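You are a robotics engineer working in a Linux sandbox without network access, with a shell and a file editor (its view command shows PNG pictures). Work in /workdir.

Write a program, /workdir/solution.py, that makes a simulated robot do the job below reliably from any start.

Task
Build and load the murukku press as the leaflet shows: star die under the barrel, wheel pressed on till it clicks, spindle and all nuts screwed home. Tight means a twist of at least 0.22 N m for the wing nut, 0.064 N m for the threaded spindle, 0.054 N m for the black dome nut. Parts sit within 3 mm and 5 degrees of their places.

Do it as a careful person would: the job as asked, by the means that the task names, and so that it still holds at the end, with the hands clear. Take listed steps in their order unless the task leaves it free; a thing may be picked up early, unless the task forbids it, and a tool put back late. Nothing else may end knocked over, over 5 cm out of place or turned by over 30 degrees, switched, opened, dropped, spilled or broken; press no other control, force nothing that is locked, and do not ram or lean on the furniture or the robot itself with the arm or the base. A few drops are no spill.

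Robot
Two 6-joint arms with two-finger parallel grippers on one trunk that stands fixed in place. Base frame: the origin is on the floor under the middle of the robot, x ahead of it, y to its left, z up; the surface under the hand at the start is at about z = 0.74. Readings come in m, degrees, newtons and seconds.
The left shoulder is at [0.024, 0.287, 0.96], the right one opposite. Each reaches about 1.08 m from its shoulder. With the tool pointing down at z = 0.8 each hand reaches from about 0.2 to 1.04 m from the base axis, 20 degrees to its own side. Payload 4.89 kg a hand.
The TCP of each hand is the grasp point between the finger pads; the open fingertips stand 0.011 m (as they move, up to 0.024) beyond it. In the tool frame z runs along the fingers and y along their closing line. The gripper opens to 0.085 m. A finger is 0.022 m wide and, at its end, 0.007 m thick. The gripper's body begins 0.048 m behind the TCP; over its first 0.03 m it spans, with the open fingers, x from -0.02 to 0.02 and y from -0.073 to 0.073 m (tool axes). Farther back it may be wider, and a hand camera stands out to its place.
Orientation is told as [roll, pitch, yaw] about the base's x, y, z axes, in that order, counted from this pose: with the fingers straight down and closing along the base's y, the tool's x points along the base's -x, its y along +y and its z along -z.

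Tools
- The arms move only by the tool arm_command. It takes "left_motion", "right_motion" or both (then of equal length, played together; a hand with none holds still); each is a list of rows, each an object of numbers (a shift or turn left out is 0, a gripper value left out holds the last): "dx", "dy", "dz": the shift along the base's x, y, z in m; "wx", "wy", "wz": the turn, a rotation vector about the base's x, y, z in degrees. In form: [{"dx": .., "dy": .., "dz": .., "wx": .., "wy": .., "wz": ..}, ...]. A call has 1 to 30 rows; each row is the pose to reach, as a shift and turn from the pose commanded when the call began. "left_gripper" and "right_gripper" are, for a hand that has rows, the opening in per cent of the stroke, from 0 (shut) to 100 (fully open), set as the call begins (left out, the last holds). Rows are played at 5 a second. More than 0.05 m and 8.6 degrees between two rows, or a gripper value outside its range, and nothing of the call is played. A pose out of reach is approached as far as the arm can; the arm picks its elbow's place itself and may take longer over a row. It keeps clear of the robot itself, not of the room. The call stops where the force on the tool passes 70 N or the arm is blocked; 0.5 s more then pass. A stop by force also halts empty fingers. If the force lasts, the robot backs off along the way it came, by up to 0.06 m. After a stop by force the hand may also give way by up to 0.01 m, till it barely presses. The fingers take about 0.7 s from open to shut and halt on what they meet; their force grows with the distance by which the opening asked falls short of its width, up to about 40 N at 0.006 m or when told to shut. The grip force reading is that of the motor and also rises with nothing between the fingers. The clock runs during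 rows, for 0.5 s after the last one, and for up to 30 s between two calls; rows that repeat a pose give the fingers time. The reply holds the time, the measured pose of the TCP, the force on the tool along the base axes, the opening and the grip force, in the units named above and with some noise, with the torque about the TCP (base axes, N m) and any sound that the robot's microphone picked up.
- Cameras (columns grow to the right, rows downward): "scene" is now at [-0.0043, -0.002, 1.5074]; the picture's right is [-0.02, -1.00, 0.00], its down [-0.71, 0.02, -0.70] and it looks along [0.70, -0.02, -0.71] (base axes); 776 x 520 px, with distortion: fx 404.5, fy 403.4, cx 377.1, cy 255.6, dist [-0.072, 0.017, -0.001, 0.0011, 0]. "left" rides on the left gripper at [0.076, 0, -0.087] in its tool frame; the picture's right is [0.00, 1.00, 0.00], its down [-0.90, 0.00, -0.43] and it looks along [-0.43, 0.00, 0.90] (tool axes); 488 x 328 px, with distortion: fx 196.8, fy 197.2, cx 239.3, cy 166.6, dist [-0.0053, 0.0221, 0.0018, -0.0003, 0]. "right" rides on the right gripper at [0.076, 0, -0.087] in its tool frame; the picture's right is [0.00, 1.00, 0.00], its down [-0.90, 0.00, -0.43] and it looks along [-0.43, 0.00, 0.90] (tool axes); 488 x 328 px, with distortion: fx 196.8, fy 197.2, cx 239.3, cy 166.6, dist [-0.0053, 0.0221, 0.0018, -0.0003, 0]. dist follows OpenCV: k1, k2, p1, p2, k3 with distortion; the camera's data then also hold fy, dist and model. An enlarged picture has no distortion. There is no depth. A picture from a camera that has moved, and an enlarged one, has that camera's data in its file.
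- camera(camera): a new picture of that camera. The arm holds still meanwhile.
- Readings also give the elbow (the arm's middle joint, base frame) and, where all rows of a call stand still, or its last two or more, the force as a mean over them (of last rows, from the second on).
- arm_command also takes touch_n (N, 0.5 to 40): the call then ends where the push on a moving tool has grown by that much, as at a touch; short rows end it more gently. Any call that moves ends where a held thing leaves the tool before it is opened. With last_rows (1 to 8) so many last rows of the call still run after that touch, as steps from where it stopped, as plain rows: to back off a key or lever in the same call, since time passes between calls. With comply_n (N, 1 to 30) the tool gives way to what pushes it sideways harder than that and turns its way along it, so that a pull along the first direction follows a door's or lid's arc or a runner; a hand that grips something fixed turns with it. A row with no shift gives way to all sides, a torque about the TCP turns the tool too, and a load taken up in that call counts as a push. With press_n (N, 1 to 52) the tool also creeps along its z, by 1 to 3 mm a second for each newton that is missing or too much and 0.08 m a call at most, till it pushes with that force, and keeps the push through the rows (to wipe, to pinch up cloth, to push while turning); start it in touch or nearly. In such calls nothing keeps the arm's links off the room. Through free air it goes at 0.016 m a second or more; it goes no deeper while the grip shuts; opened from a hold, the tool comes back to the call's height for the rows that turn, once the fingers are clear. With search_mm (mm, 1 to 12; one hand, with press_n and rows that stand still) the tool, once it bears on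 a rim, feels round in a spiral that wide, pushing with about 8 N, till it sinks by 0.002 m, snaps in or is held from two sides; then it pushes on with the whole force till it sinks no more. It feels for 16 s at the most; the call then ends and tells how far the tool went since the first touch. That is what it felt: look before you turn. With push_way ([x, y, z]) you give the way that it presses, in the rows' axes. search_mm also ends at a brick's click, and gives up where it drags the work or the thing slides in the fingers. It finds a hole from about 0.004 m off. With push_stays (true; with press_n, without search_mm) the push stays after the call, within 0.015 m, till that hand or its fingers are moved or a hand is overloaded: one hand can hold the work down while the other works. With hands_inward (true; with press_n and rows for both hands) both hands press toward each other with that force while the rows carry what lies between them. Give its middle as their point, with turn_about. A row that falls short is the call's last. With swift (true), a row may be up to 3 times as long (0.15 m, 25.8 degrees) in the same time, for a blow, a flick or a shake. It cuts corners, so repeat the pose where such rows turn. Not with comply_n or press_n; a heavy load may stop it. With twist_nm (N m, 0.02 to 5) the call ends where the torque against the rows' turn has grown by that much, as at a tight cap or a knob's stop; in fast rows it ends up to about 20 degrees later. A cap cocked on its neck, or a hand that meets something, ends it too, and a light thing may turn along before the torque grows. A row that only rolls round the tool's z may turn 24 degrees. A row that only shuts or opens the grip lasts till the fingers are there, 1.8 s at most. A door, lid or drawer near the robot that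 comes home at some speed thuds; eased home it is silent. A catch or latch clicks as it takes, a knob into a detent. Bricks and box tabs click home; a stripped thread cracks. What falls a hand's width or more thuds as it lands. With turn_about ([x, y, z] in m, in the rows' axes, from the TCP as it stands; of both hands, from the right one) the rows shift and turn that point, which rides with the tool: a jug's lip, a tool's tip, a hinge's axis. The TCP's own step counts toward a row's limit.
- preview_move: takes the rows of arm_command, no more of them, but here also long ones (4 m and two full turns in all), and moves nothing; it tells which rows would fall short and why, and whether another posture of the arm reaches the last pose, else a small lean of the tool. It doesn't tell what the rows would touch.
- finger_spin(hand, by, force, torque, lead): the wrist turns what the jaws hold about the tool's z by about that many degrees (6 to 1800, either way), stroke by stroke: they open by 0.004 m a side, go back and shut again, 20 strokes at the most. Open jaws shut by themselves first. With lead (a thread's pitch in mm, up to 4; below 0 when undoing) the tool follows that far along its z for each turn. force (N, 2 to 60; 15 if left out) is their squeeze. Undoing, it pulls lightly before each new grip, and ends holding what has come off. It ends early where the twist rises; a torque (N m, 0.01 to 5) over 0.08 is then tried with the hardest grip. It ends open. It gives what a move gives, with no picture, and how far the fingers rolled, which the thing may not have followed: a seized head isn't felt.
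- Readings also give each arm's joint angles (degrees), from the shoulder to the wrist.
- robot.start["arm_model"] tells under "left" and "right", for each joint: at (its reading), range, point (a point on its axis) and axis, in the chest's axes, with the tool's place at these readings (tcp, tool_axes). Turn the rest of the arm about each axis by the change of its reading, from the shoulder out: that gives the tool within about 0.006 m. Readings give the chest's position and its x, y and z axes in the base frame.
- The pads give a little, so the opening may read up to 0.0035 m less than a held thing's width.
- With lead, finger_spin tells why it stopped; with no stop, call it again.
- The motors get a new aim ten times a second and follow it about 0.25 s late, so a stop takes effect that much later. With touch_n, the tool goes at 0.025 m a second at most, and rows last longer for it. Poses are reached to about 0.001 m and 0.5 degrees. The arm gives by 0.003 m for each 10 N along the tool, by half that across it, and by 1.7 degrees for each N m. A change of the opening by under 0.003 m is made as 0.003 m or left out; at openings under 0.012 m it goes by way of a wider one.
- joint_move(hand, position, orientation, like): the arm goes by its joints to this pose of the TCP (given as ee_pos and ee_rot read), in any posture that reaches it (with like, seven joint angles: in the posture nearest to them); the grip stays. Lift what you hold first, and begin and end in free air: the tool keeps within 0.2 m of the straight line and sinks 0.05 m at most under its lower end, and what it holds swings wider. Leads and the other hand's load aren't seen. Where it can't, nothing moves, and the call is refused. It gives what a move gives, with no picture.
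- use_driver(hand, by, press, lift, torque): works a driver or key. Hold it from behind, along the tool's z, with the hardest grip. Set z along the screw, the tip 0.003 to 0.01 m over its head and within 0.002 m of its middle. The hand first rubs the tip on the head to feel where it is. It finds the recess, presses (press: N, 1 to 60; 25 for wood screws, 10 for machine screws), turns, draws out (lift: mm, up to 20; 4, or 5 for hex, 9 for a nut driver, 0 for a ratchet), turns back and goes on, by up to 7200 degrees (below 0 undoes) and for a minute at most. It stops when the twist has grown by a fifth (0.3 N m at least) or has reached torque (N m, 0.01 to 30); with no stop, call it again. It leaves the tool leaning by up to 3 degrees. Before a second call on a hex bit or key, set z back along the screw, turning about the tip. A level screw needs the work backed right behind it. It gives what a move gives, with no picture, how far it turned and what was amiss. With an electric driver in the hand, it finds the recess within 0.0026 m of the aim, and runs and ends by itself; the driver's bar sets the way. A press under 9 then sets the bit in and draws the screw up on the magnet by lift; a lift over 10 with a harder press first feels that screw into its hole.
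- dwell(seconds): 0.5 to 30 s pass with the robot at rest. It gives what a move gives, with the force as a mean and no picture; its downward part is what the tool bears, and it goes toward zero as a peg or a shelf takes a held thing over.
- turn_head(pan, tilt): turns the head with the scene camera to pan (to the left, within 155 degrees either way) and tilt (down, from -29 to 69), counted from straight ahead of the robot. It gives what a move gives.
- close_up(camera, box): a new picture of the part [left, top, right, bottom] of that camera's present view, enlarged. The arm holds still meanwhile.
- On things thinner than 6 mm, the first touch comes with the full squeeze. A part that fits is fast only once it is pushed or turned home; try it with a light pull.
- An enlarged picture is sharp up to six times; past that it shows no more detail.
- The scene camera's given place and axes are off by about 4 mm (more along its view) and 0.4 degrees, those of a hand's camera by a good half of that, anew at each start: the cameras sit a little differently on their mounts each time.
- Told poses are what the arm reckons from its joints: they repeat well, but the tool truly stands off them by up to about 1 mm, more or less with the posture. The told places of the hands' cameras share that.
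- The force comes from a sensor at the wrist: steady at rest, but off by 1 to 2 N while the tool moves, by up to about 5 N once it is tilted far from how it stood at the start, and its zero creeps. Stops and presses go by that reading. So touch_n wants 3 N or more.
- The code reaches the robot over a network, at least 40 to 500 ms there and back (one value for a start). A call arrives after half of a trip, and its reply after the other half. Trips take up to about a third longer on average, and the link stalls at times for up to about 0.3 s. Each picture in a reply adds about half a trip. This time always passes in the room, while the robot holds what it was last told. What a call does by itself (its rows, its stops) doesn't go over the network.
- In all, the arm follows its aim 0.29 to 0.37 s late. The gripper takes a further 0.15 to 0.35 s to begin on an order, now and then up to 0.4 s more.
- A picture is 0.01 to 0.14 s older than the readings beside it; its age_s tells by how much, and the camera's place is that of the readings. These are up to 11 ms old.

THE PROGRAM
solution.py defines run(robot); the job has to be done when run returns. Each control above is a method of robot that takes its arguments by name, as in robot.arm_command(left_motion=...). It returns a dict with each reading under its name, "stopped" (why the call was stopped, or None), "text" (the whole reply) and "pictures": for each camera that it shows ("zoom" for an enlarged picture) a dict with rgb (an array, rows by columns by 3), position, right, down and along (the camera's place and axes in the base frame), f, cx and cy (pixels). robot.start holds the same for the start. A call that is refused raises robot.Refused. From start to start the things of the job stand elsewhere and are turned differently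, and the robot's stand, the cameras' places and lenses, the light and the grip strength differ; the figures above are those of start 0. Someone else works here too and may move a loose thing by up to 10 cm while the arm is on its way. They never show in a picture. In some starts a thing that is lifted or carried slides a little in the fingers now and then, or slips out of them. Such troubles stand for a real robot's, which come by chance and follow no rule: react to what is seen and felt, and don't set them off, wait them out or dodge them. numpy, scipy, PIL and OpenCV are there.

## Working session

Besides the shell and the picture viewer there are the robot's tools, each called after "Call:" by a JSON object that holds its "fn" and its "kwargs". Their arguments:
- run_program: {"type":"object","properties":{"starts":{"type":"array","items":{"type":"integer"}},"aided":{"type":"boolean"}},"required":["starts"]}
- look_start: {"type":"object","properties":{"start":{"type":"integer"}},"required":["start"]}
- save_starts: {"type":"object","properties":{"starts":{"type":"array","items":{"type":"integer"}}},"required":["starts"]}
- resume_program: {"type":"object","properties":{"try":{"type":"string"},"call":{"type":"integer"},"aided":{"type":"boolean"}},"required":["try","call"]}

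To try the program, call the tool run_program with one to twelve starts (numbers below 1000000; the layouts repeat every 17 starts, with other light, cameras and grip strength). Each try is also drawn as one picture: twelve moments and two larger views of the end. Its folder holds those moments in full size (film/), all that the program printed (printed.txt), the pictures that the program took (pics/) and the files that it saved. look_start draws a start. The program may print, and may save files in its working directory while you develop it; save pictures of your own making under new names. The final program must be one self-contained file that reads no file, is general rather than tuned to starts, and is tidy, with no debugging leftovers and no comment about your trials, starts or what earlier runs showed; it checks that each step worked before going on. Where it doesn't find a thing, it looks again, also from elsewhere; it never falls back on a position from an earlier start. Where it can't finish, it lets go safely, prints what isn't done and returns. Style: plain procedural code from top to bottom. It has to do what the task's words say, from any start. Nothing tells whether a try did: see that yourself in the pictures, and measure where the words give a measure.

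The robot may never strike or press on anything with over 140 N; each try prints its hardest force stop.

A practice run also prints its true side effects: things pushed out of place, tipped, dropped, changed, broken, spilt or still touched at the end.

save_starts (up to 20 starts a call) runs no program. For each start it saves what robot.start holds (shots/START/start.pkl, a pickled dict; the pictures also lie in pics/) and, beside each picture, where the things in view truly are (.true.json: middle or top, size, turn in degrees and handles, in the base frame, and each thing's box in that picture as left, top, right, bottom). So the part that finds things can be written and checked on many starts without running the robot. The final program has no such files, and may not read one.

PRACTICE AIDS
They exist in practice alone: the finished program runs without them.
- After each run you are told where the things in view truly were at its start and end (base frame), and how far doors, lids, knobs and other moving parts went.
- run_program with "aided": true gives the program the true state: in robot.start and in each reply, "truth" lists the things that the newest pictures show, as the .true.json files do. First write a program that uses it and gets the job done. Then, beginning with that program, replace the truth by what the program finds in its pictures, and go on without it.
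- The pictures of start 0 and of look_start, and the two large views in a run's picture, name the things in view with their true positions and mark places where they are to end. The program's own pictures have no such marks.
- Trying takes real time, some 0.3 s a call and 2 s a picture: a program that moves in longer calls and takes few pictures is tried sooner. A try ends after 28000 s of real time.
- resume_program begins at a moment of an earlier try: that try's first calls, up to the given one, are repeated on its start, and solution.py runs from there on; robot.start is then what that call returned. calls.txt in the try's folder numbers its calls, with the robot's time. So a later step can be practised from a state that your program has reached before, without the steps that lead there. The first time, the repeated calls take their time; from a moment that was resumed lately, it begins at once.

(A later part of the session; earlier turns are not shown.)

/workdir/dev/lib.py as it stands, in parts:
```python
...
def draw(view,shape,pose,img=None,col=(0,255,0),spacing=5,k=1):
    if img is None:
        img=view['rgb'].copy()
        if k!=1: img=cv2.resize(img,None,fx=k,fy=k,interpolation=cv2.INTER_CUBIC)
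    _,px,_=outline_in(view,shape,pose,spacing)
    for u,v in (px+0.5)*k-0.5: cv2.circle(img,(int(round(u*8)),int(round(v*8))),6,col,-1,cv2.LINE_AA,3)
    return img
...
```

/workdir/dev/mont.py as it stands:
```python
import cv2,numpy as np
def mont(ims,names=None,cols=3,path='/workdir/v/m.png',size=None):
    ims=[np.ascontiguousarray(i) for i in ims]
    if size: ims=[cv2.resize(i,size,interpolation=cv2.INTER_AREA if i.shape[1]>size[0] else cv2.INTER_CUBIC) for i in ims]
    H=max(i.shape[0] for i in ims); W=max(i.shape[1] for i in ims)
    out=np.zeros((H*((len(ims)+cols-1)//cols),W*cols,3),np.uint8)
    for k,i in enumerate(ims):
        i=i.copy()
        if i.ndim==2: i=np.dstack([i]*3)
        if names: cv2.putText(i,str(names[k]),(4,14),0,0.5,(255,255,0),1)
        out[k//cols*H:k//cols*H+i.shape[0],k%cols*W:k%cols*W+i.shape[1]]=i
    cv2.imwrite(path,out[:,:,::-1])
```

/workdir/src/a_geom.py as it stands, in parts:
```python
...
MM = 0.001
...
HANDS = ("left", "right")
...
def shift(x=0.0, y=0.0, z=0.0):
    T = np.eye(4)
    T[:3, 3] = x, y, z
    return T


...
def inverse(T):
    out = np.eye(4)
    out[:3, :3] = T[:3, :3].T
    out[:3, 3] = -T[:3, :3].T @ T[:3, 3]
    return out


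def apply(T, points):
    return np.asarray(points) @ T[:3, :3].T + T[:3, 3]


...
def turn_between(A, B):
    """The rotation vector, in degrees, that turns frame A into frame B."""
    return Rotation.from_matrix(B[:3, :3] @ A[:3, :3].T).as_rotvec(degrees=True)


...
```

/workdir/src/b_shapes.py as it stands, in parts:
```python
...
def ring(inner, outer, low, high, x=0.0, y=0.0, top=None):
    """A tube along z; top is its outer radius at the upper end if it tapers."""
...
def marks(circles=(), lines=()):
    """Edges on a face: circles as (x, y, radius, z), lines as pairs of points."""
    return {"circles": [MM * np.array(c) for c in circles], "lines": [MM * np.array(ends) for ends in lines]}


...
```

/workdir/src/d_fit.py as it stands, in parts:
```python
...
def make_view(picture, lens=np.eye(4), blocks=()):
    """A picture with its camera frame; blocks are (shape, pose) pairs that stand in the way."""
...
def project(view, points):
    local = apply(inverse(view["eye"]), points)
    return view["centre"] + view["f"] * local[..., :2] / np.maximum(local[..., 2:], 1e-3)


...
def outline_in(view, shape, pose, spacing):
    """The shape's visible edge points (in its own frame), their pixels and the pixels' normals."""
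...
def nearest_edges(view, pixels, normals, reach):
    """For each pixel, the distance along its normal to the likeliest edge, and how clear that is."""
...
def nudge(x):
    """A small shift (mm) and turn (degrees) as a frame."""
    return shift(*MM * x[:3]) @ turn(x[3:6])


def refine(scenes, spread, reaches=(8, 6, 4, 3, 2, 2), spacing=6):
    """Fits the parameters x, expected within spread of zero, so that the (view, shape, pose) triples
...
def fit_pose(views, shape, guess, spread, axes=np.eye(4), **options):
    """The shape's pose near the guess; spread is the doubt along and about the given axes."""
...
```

View /workdir/v/m1.png

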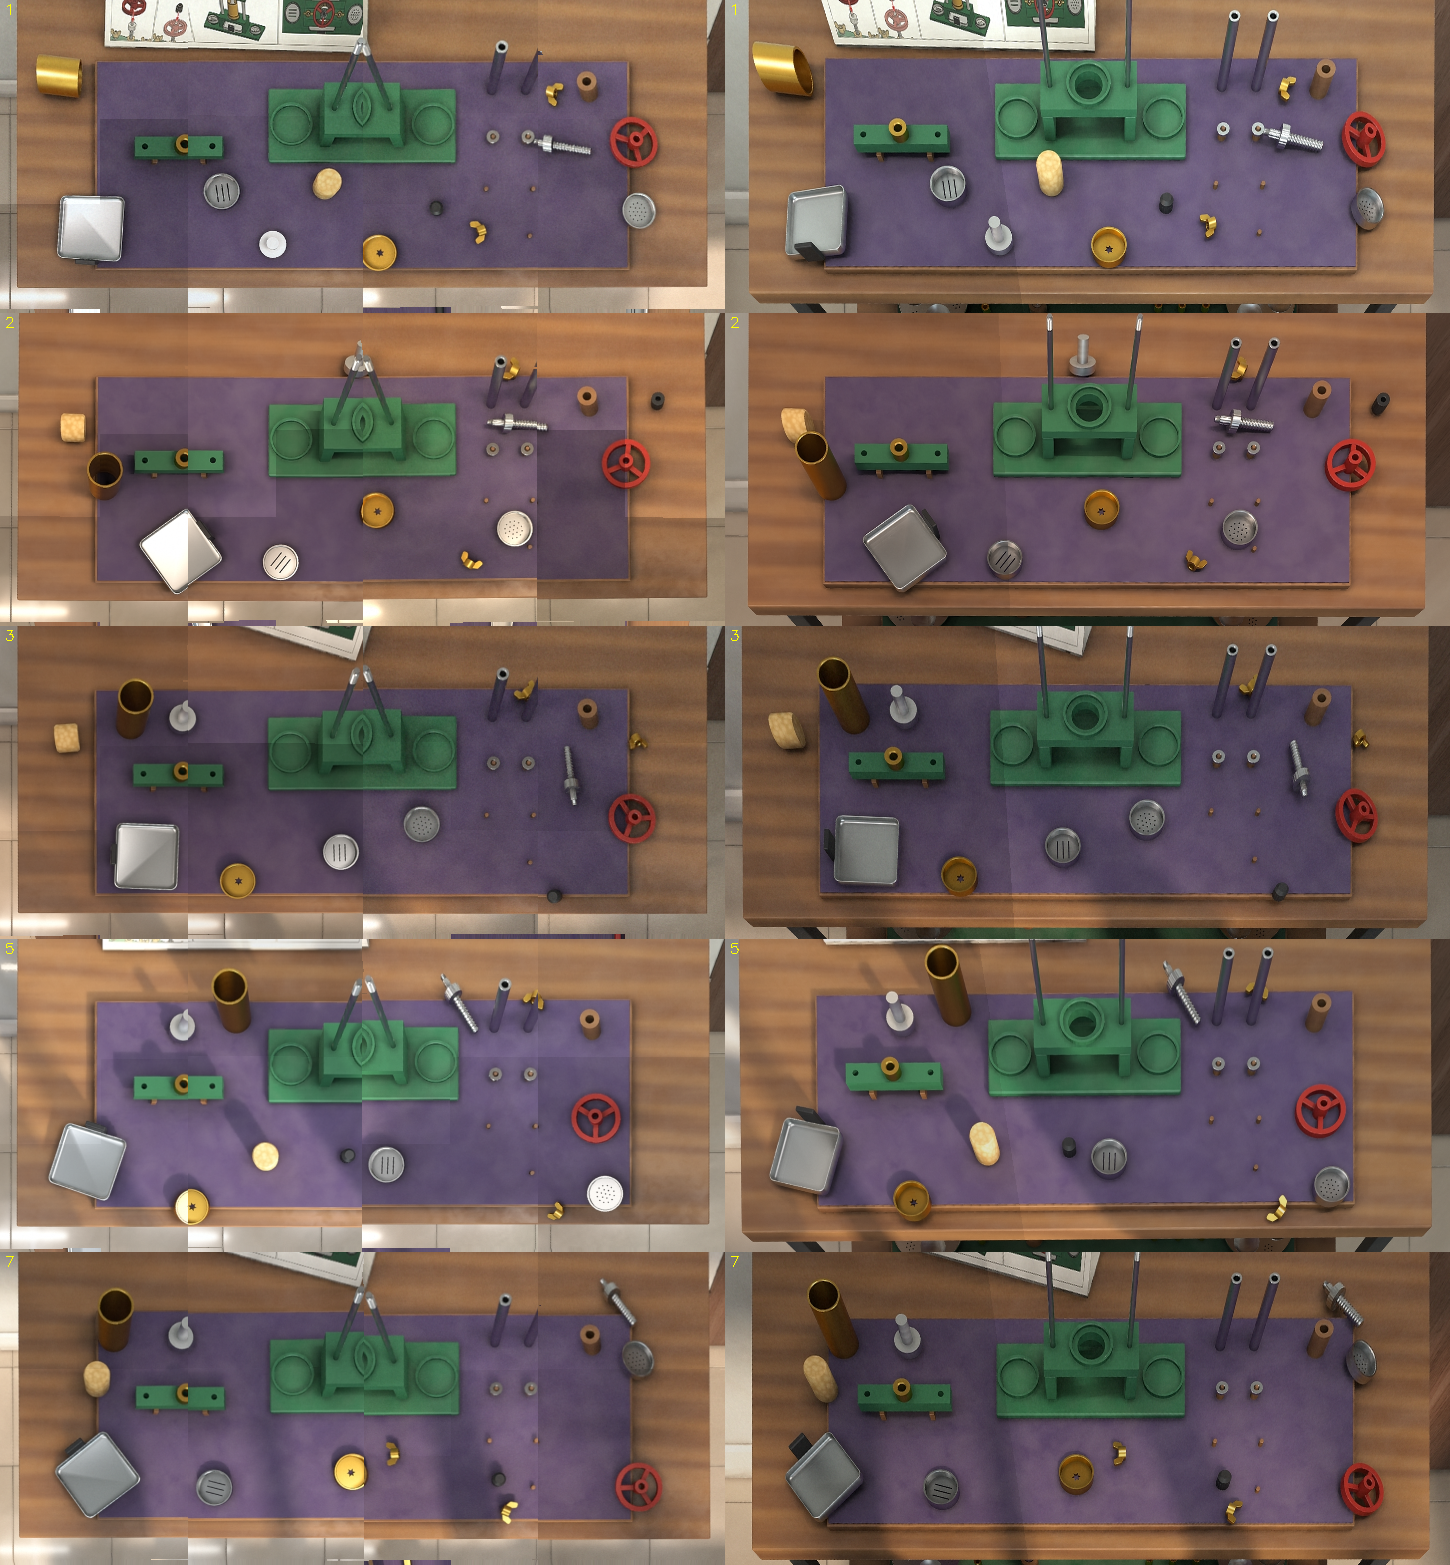

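```bash
cd /workdir
cat >> dev/lib.py <<'EOF'
from scipy.spatial import cKDTree
def measure(fn,p0,items,free=None,reaches=(5,4,3,2,2,2),spread=[2,2,2,2,2,5],damp=1.0):
    "items: list of [views,pose]; joint fit of dims and poses"
    p=dict(p0); free=free or list(p)
    for reach in reaches:
        S=fn(**p); V=[fn(**dict(p,**{k:p[k]+0.02})) for k in free]; n=len(free)
        A=np.eye(n)*damp; b=np.zeros(n); keep=[]
        for it in items:
            Ap=np.diag(np.r_[np.zeros(n),1/np.array(spread,float)**2]); bp=np.zeros(n+6)
            for v in it[0]:
                pts,px,nr=outline_in(v,S,it[1],4)
                if len(pts)<8: continue
                miss,clear=nearest_edges(v,px,nr,reach); J=[]
                for s in V:
                    q,qx,_=outline_in(v,s,it[1],4); dd,i=cKDTree(q).query(pts); j=np.sum((qx[i]-px)*nr,1)/0.02
                    j[dd>0.06*MM]=0; J.append(j)
                for e in np.eye(6): J.append(np.sum((project(v,apply(it[1]@nudge(0.01*e),pts))-px)*nr,1)/0.01)
                J=np.array(J).T; w=clear/(1+(miss/(0.5*reach))**2)**2/reach**2
                Ap+=J.T@(J*w[:,None]); bp+=J.T@(w*miss)
            D=np.linalg.inv(Ap[n:,n:]); A+=Ap[:n,:n]-Ap[:n,n:]@D@Ap[n:,:n]; b+=bp[:n]-Ap[:n,n:]@D@bp[n:]; keep.append((D,Ap,bp))
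        x=np.linalg.solve(A,b)
        for k,dx in zip(free,x): p[k]+=dx
        for it,(D,Ap,bp) in zip(items,keep): it[1]=it[1]@nudge(D@(bp[n:]-Ap[n:,:n]@x))
    print({k:round(float(v),2) for k,v in p.items()}); return p
DATA={0:'006_start0',**{s:f'007_start{s}' for s in (1,2,3,4,5,7,8,10)}}
def data(s): return pickle.load(open(f'/workdir/runs/{DATA[s]}/data.pkl','rb'))
EOF
cat > /tmp/t.py <<'EOF'
exec(open('/workdir/dev/lib.py').read())
d=data(0); L=pickle.load(open('/tmp/L.pkl','rb'))
def base(px=55,py=150,pz=7,tx=35,ty=72,t0=40,t1=52,leg=56,ri=28.7,ro=32,rz=56,hole=20,sy=115,sz=11,stud=58,sr=4,top=160,bx0=51,bx1=56,by=40,bz=17,si=28.7,so=32):
    return [box(-px,px,-py,py,0,pz),box(-tx,tx,-ty,ty,t0,t1),box(-tx,tx,leg,ty,pz,t0),box(-tx,tx,-ty,-leg,pz,t0),ring(ri,ro,t1,rz),marks([(0,0,hole,t1)]),box(bx0,bx1,-by,by,pz,bz)]+[r for s in (-1,1) for r in (ring(si,so,pz,sz,y=s*sy),ring(0,sr,t1,top,y=s*stud))]
import inspect
p0={k:float(v.default) for k,v in inspect.signature(base).parameters.items()}
items=[]
for h in HANDS:
    V=[make_view(d[k],nudge(L[h])) for k in d if k.startswith(h+'_base')]
    T,s=fit_pose(V,base(),shift(.804,0,.752),[5,5,1,.1,.1,1],reaches=(12,8,6,4,3)); items.append([V,T]); print(T[:3,3],s)
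p=measure(base,p0,items,reaches=(6,6,5,4,3,3,2,2),spread=[2,2,.05,.01,.01,1])
for V,T in items: print(T[:3,3])
mont([draw(v,base(**p),items[0][1],k=1.6,spacing=7) for v in items[0][0]],None,2,'/workdir/v/m1.png')
EOF
python3 /tmp/t.py
```

```text
[ 0.8047 -0.0003  0.7533] [0.6798 0.6534 0.5805 0.7045]
[ 0.8055 -0.0001  0.7526] [0.7029 0.6126 0.6066 0.6904]
{'px': 55.51, 'py': 150.87, 'pz': 7.68, 'tx': 36.06, 'ty': 72.05, 't0': 41.09, 't1': 51.39, 'leg': 54.13, 'ri': 29.67, 'ro': 32.99, 'rz': 55.24, 'hole': 20.71, 'sy': 115.33, 'sz': 9.74, 'stud': 58.04, 'sr': 3.78, 'top': 159.81, 'bx0': 50.61, 'bx1': 56.8, 'by': 39.58, 'bz': 17.69, 'si': 28.98, 'so': 32.31}
[ 0.8049 -0.0004  0.7534]
[ 0.8058 -0.0001  0.7526]
```

View /workdir/v/m1.png

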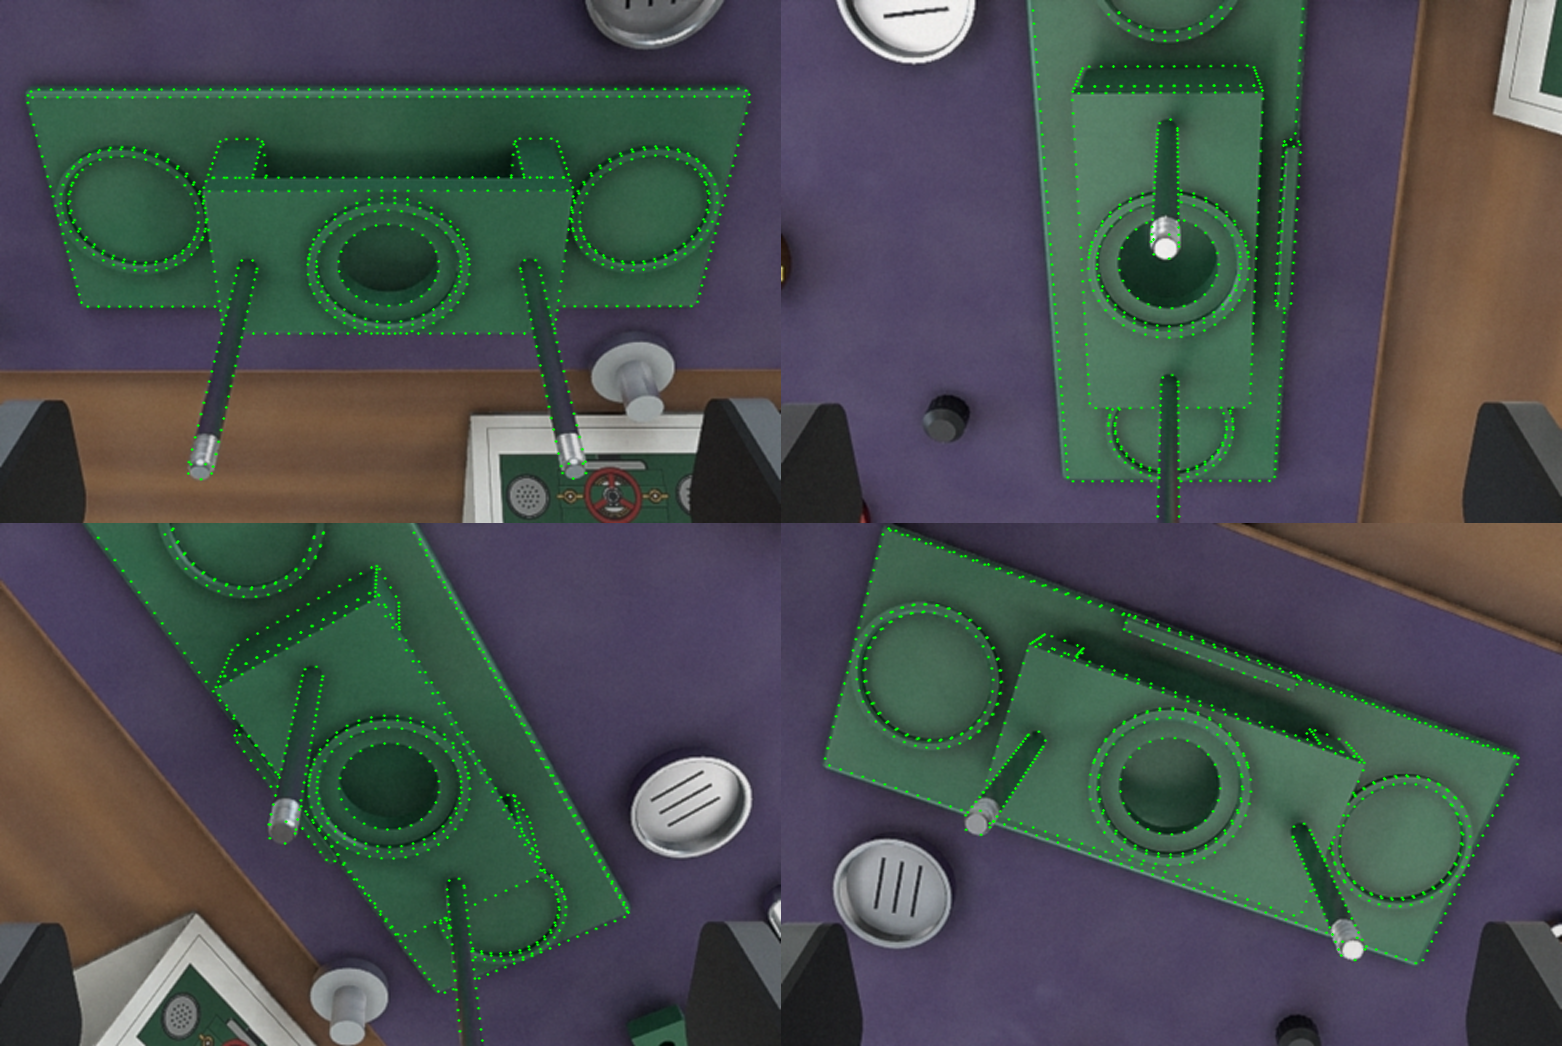

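```bash
cd /workdir; cat > /tmp/cal.py <<'EOF'
exec(open('/workdir/dev/lib.py').read())
import inspect
def P0(f): return {k:float(v.default) for k,v in inspect.signature(f).parameters.items()}
def base(px=55.3,py=150.5,pz=7.7,tx=36,ty=72,t0=41.5,t1=52,leg=54.2,ri=29.6,ro=33,rz=55.9,hole=20.7,sy=115.2,sz=10.5,stud=58,sr=3.8,top=160.5,bx0=50.6,bx1=56.8,by=39.6,bz=18,si=29,so=32.3):
    return [box(-px,px,-py,py,0,pz),box(-tx,tx,-ty,ty,t0,t1),box(-tx,tx,leg,ty,pz,t0),box(-tx,tx,-ty,-leg,pz,t0),ring(ri,ro,t1,rz),marks([(0,0,hole,t1)]),box(bx0,bx1,-by,by,pz,bz)]+[r for s in (-1,1) for r in (ring(si,so,pz,sz,y=s*sy),ring(0,sr,t1,top,y=s*stud))]
def pads(a=43.85,b=48.9,heel=-26.4,h=42.6,sil=8.7,tip=11.1):
    return [marks(lines=[l for s in (-1,1) for l in (((11,s*a,heel),(11,s*a,5)),((11,s*b,heel),(11,s*b,5)),((11,s*a,heel),(11,s*b,heel)),((-11,s*h,heel+6),(-11,s*h,5)),((-5,s*h,tip),(5,s*h,tip)),((10.04,s*a,sil),(10.04,s*b,sil)))])]
CAM=np.eye(4); CAM[:3,:3]=Rotation.from_matrix([[0.001,-.9027,-.4302],[1,0.001,0.0003],[0,-.4302,.9027]]).as_matrix(); CAM[:3,3]=[.0755,-.0001,-.0874]
if __name__=='__main__':
  pb=P0(base); pp=P0(pads); D={}
  for s in DATA:
    d=data(s); D[s]={k:d[k] for k in d if '_base' in k or '_f' in k or k=='B'}
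  for it in range(2):
    LL={}; items=[]; fit=[]
    for s,d in D.items():
      for h in HANDS:
        F=[make_view(d[h+k]) for k in ('_fa','_fb')]; V=[make_view(d[k]) for k in d if k.startswith(h+'_base')]
        T=d[h+'_fa']['tool']; B0=shift(*d['B']); SP=pads(**pp); SB=base(**pb)
        wl=lambda v,x: dict(v,eye=v['eye']@nudge(x))
        x0,s0=refine(lambda x:[(wl(v,x),SP,T) for v in F],[2,2,3,.2,.2,.2],reaches=(40,30,20,12,8,5,3,2,2))
        B,_=fit_pose([wl(v,x0) for v in V],SB,B0,[3,3,2,.1,.1,1],reaches=(8,6,4,3))
        x,s1=refine(lambda x:[(wl(wl(v,x0),x),SP,T) for v in F]+[(wl(wl(v,x0),x),SB,B@nudge(x[6:])) for v in V],[2,2,3,.3,.3,.3,2,2,2,.1,.1,1],reaches=(4,3,2,2))
        L=nudge(x0)@nudge(x); B=B@nudge(x[6:]); LL[s,h]=L
        if it: print(s,h,x0.round(2),s0.round(2),'+',x[:6].round(2),'B',((B[:3,3]-d['B'])*1000).round(2),turn_between(np.eye(4),B).round(2),s1[2:].round(2), 'told',((inverse(T)@F[0]['eye'])[:3,3]*1000).round(1))
        items.append([[dict(v,eye=v['eye']@L) for v in V],B]); fit.append([[dict(v,eye=v['eye']@L) for v in F],T])
    pb=measure(base,pb,items,reaches=(3,2,2),spread=[2,2,1,.1,.1,1],free=[k for k in pb if k not in('t1','ty','stud')]); pp=measure(pads,pp,fit,reaches=(4,3,2),spread=[.01]*6,free=['a','b','h','sil','tip'])
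    print('mean lens',np.mean([L[:3,3] for L in LL.values()],0)*1000,np.std([L[:3,3] for L in LL.values()],0)*1000)
  pickle.dump(LL,open('/workdir/dev/LL.pkl','wb'))
EOF
python3 /tmp/cal.py
```

```text
{'px': 55.32, 'py': 150.72, 'pz': 7.88, 'tx': 36.04, 'ty': 72.0, 't0': 41.53, 't1': 52.0, 'leg': 54.08, 'ri': 29.65, 'ro': 32.97, 'rz': 55.68, 'hole': 20.64, 'sy': 115.33, 'sz': 10.72, 'stud': 58.0, 'sr': 3.8, 'top': 160.24, 'bx0': 50.45, 'bx1': 56.5, 'by': 39.51, 'bz': 18.58, 'si': 29.0, 'so': 32.6}
{'a': 43.85, 'b': 48.94, 'heel': -26.4, 'h': 42.48, 'sil': 8.78, 'tip': 10.97}
mean lens [0.0075 0.0068 0.5045] [0.9909 1.2586 1.9763]
0 left [ 1.16 -0.09  3.49 -0.14  0.08  0.19] [0.95 0.96] + [ 0.48 -0.02  0.02 -0.02 -0.17  0.16] B [-0.07 -0.29  0.75] [ 0.02 -0.03 -0.16] [0.78 0.73 0.66 0.76] told [ 75.7  -0.4 -87. ]
0 right [-0.55 -0.72  3.23  0.02 -0.04 -0.07] [0.96 0.97] + [-0.02 -0.07  0.02 -0.05  0.   -0.01] B [ 0.76 -0.1   0.43] [-0.01 -0.   -0.01] [0.79 0.73 0.69 0.79] told [ 74.9  -0.2 -87.5]
1 left [ 0.33 -0.44  0.22 -0.02  0.02  0.08] [0.12 0.69] + [ 0.04 -0.45  0.51 -0.32  0.05 -0.01] B [-0.08 -0.21  3.4 ] [ 0.18 -0.15 -0.07] [0.79 0.7 ] told [ 75.7  -0.2 -87.2]
1 right [-0.82 -0.18 -0.19  0.01  0.04 -0.02] [0.61 0.13] + [-0.05  0.24  0.09  0.13 -0.01 -0.01] B [-2.45  2.49  2.31] [-0.01 -0.03  0.11] [0.77] told [ 75.5  -0.5 -87.3]
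2 left [ 0.28 -1.07  1.33 -0.12 -0.03 -0.21] [0.96 0.95] + [-0.22 -0.24  0.06 -0.14  0.08 -0.06] B [-0.33 -0.19 -1.35] [-0.05 -0.02  0.03] [0.8  0.75 0.69 0.76] told [ 75.5  -0.1 -87.1]
2 right [-0.31  0.02 -3.95  0.   -0.14  0.03] [0.95 0.94] + [ 0.17  0.05 -0.06  0.02 -0.06  0.05] B [-0.7   1.5   0.06] [-0.18 -0.1   0.34] [0.77 0.64 0.63 0.72] told [ 76.3   0.2 -87.5]
3 left [-1.09  2.49 -1.46 -0.06  0.1   0.25] [0.96 0.96] + [ 0.16  0.26 -0.06  0.16 -0.05  0.07] B [-0.31  0.3   0.09] [ 0.05 -0.05 -0.13] [0.76 0.69 0.65 0.75] told [ 75.9  -0.3 -87.1]
3 right [-0.66  0.71  1.4   0.06 -0.15 -0.1 ] [0.8  0.37] + [ 0.47  0.03 -0.02  0.01 -0.21  0.08] B [-1.04 -0.26  0.75] [-0.11  0.07 -0.13] [0.77 0.56 0.55 0.6 ] told [ 76.6  -0.2 -87.8]
4 left [ 1.17  1.21 -2.61 -0.09  0.08  0.16] [0.95 0.96] + [ 0.09  0.04 -0.01  0.02 -0.03  0.03] B [ 0.88  1.07 -1.18] [ 0.04 -0.04  0.04] [0.79] told [ 75.5  -0.4 -87.3]
4 right [-0.44 -0.68  0.8   0.18 -0.01 -0.03] [0.93 0.95] + [ 0.04  0.28 -0.07  0.18 -0.02  0.01] B [0.38 0.51 0.54] [ 0.01 -0.07  0.05] [0.71] told [ 75.1  -0.4 -87.2]
5 left [-0.05  1.55  2.68 -0.    0.03 -0.14] [0.97 0.97] + [ 0.08  0.22 -0.06  0.14 -0.03  0.03] B [ 0.06 -0.14  0.11] [-0.06 -0.05 -0.05] [0.76 0.69 0.64 0.73] told [ 75.7   0.  -87.2]
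5 right [-0.06 -2.43  0.01 -0.01  0.08  0.06] [0.95 0.97] + [-0.23  0.02 -0.    0.02  0.09 -0.04] B [-0.18  0.39 -0.17] [0.   0.01 0.04] [0.76 0.68] told [ 75.7   0.6 -87.7]
7 left [ 0.49 -2.06  2.26 -0.01  0.19  0.26] [0.95 0.94] + [-0.02  0.01  0.04  0.02  0.03  0.04] B [ 0.63 -0.53 -0.11] [-0.05 -0.06  0.14] [0.75] told [ 75.6  -0.2 -87.6]
7 right [ 2.09 -0.39  0.87 -0.05  0.01  0.12] [0.93 0.9 ] + [ 0.15  0.    0.02  0.01 -0.05  0.05] B [-0.29  0.26  0.12] [ 0.03 -0.04  0.15] [0.72] told [ 75.5  -0.8 -87.5]
8 left [-1.82  0.86 -1.36  0.25 -0.14 -0.15] [0.96 0.96] + [ 0.15  0.18 -0.06  0.11 -0.06  0.03] B [1.42 0.52 0.14] [ 0.04 -0.07 -0.04] [0.78 0.76 0.69 0.79] told [ 75.6  -0.5 -87.4]
8 right [ 1.03  0.64  0.76  0.03 -0.04 -0.03] [0.96 0.97] + [ 0.25 -0.25  0.07 -0.15 -0.11  0.04] B [ 1.23 -0.41  0.94] [ 0.   -0.07 -0.11] [0.72 0.69 0.64 0.72] told [ 75.1  -0.5 -87.6]
10 left [-1.13  0.87  2.5  -0.02 -0.05 -0.01] [0.13 0.62] + [-0.19 -0.11  0.28 -0.15  0.13 -0.1 ] B [-0.45 -0.16 -0.14] [ 0.09 -0.1   0.41] [0.71 0.66 0.5  0.52] told [ 75.7   0.  -87.1]
10 right [ 0.31 -1.15 -0.57  0.01  0.06  0.13] [0.96 0.98] + [-0.43  0.1  -0.02  0.06  0.18 -0.07] B [ 0.14  0.8  -0.61] [-0.01 -0.01  0.15] [0.79 0.69 0.66 0.75] told [ 75.5   0.2 -87.3]
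{'px': 55.32, 'py': 150.74, 'pz': 7.9, 'tx': 36.03, 'ty': 72.0, 't0': 41.52, 't1': 52.0, 'leg': 54.07, 'ri': 29.66, 'ro': 32.96, 'rz': 55.68, 'hole': 20.63, 'sy': 115.51, 'sz': 11.04, 'stud': 58.0, 'sr': 3.8, 'top': 160.14, 'bx0': 50.39, 'bx1': 56.37, 'by': 39.53, 'bz': 18.86, 'si': 28.92, 'so': 32.82}
{'a': 43.85, 'b': 48.94, 'heel': -26.4, 'h': 42.48, 'sil': 8.85, 'tip': 11.03}
mean lens [ 0.0489 -0.0317  0.5633] [1.0023 1.2719 1.9857]
```

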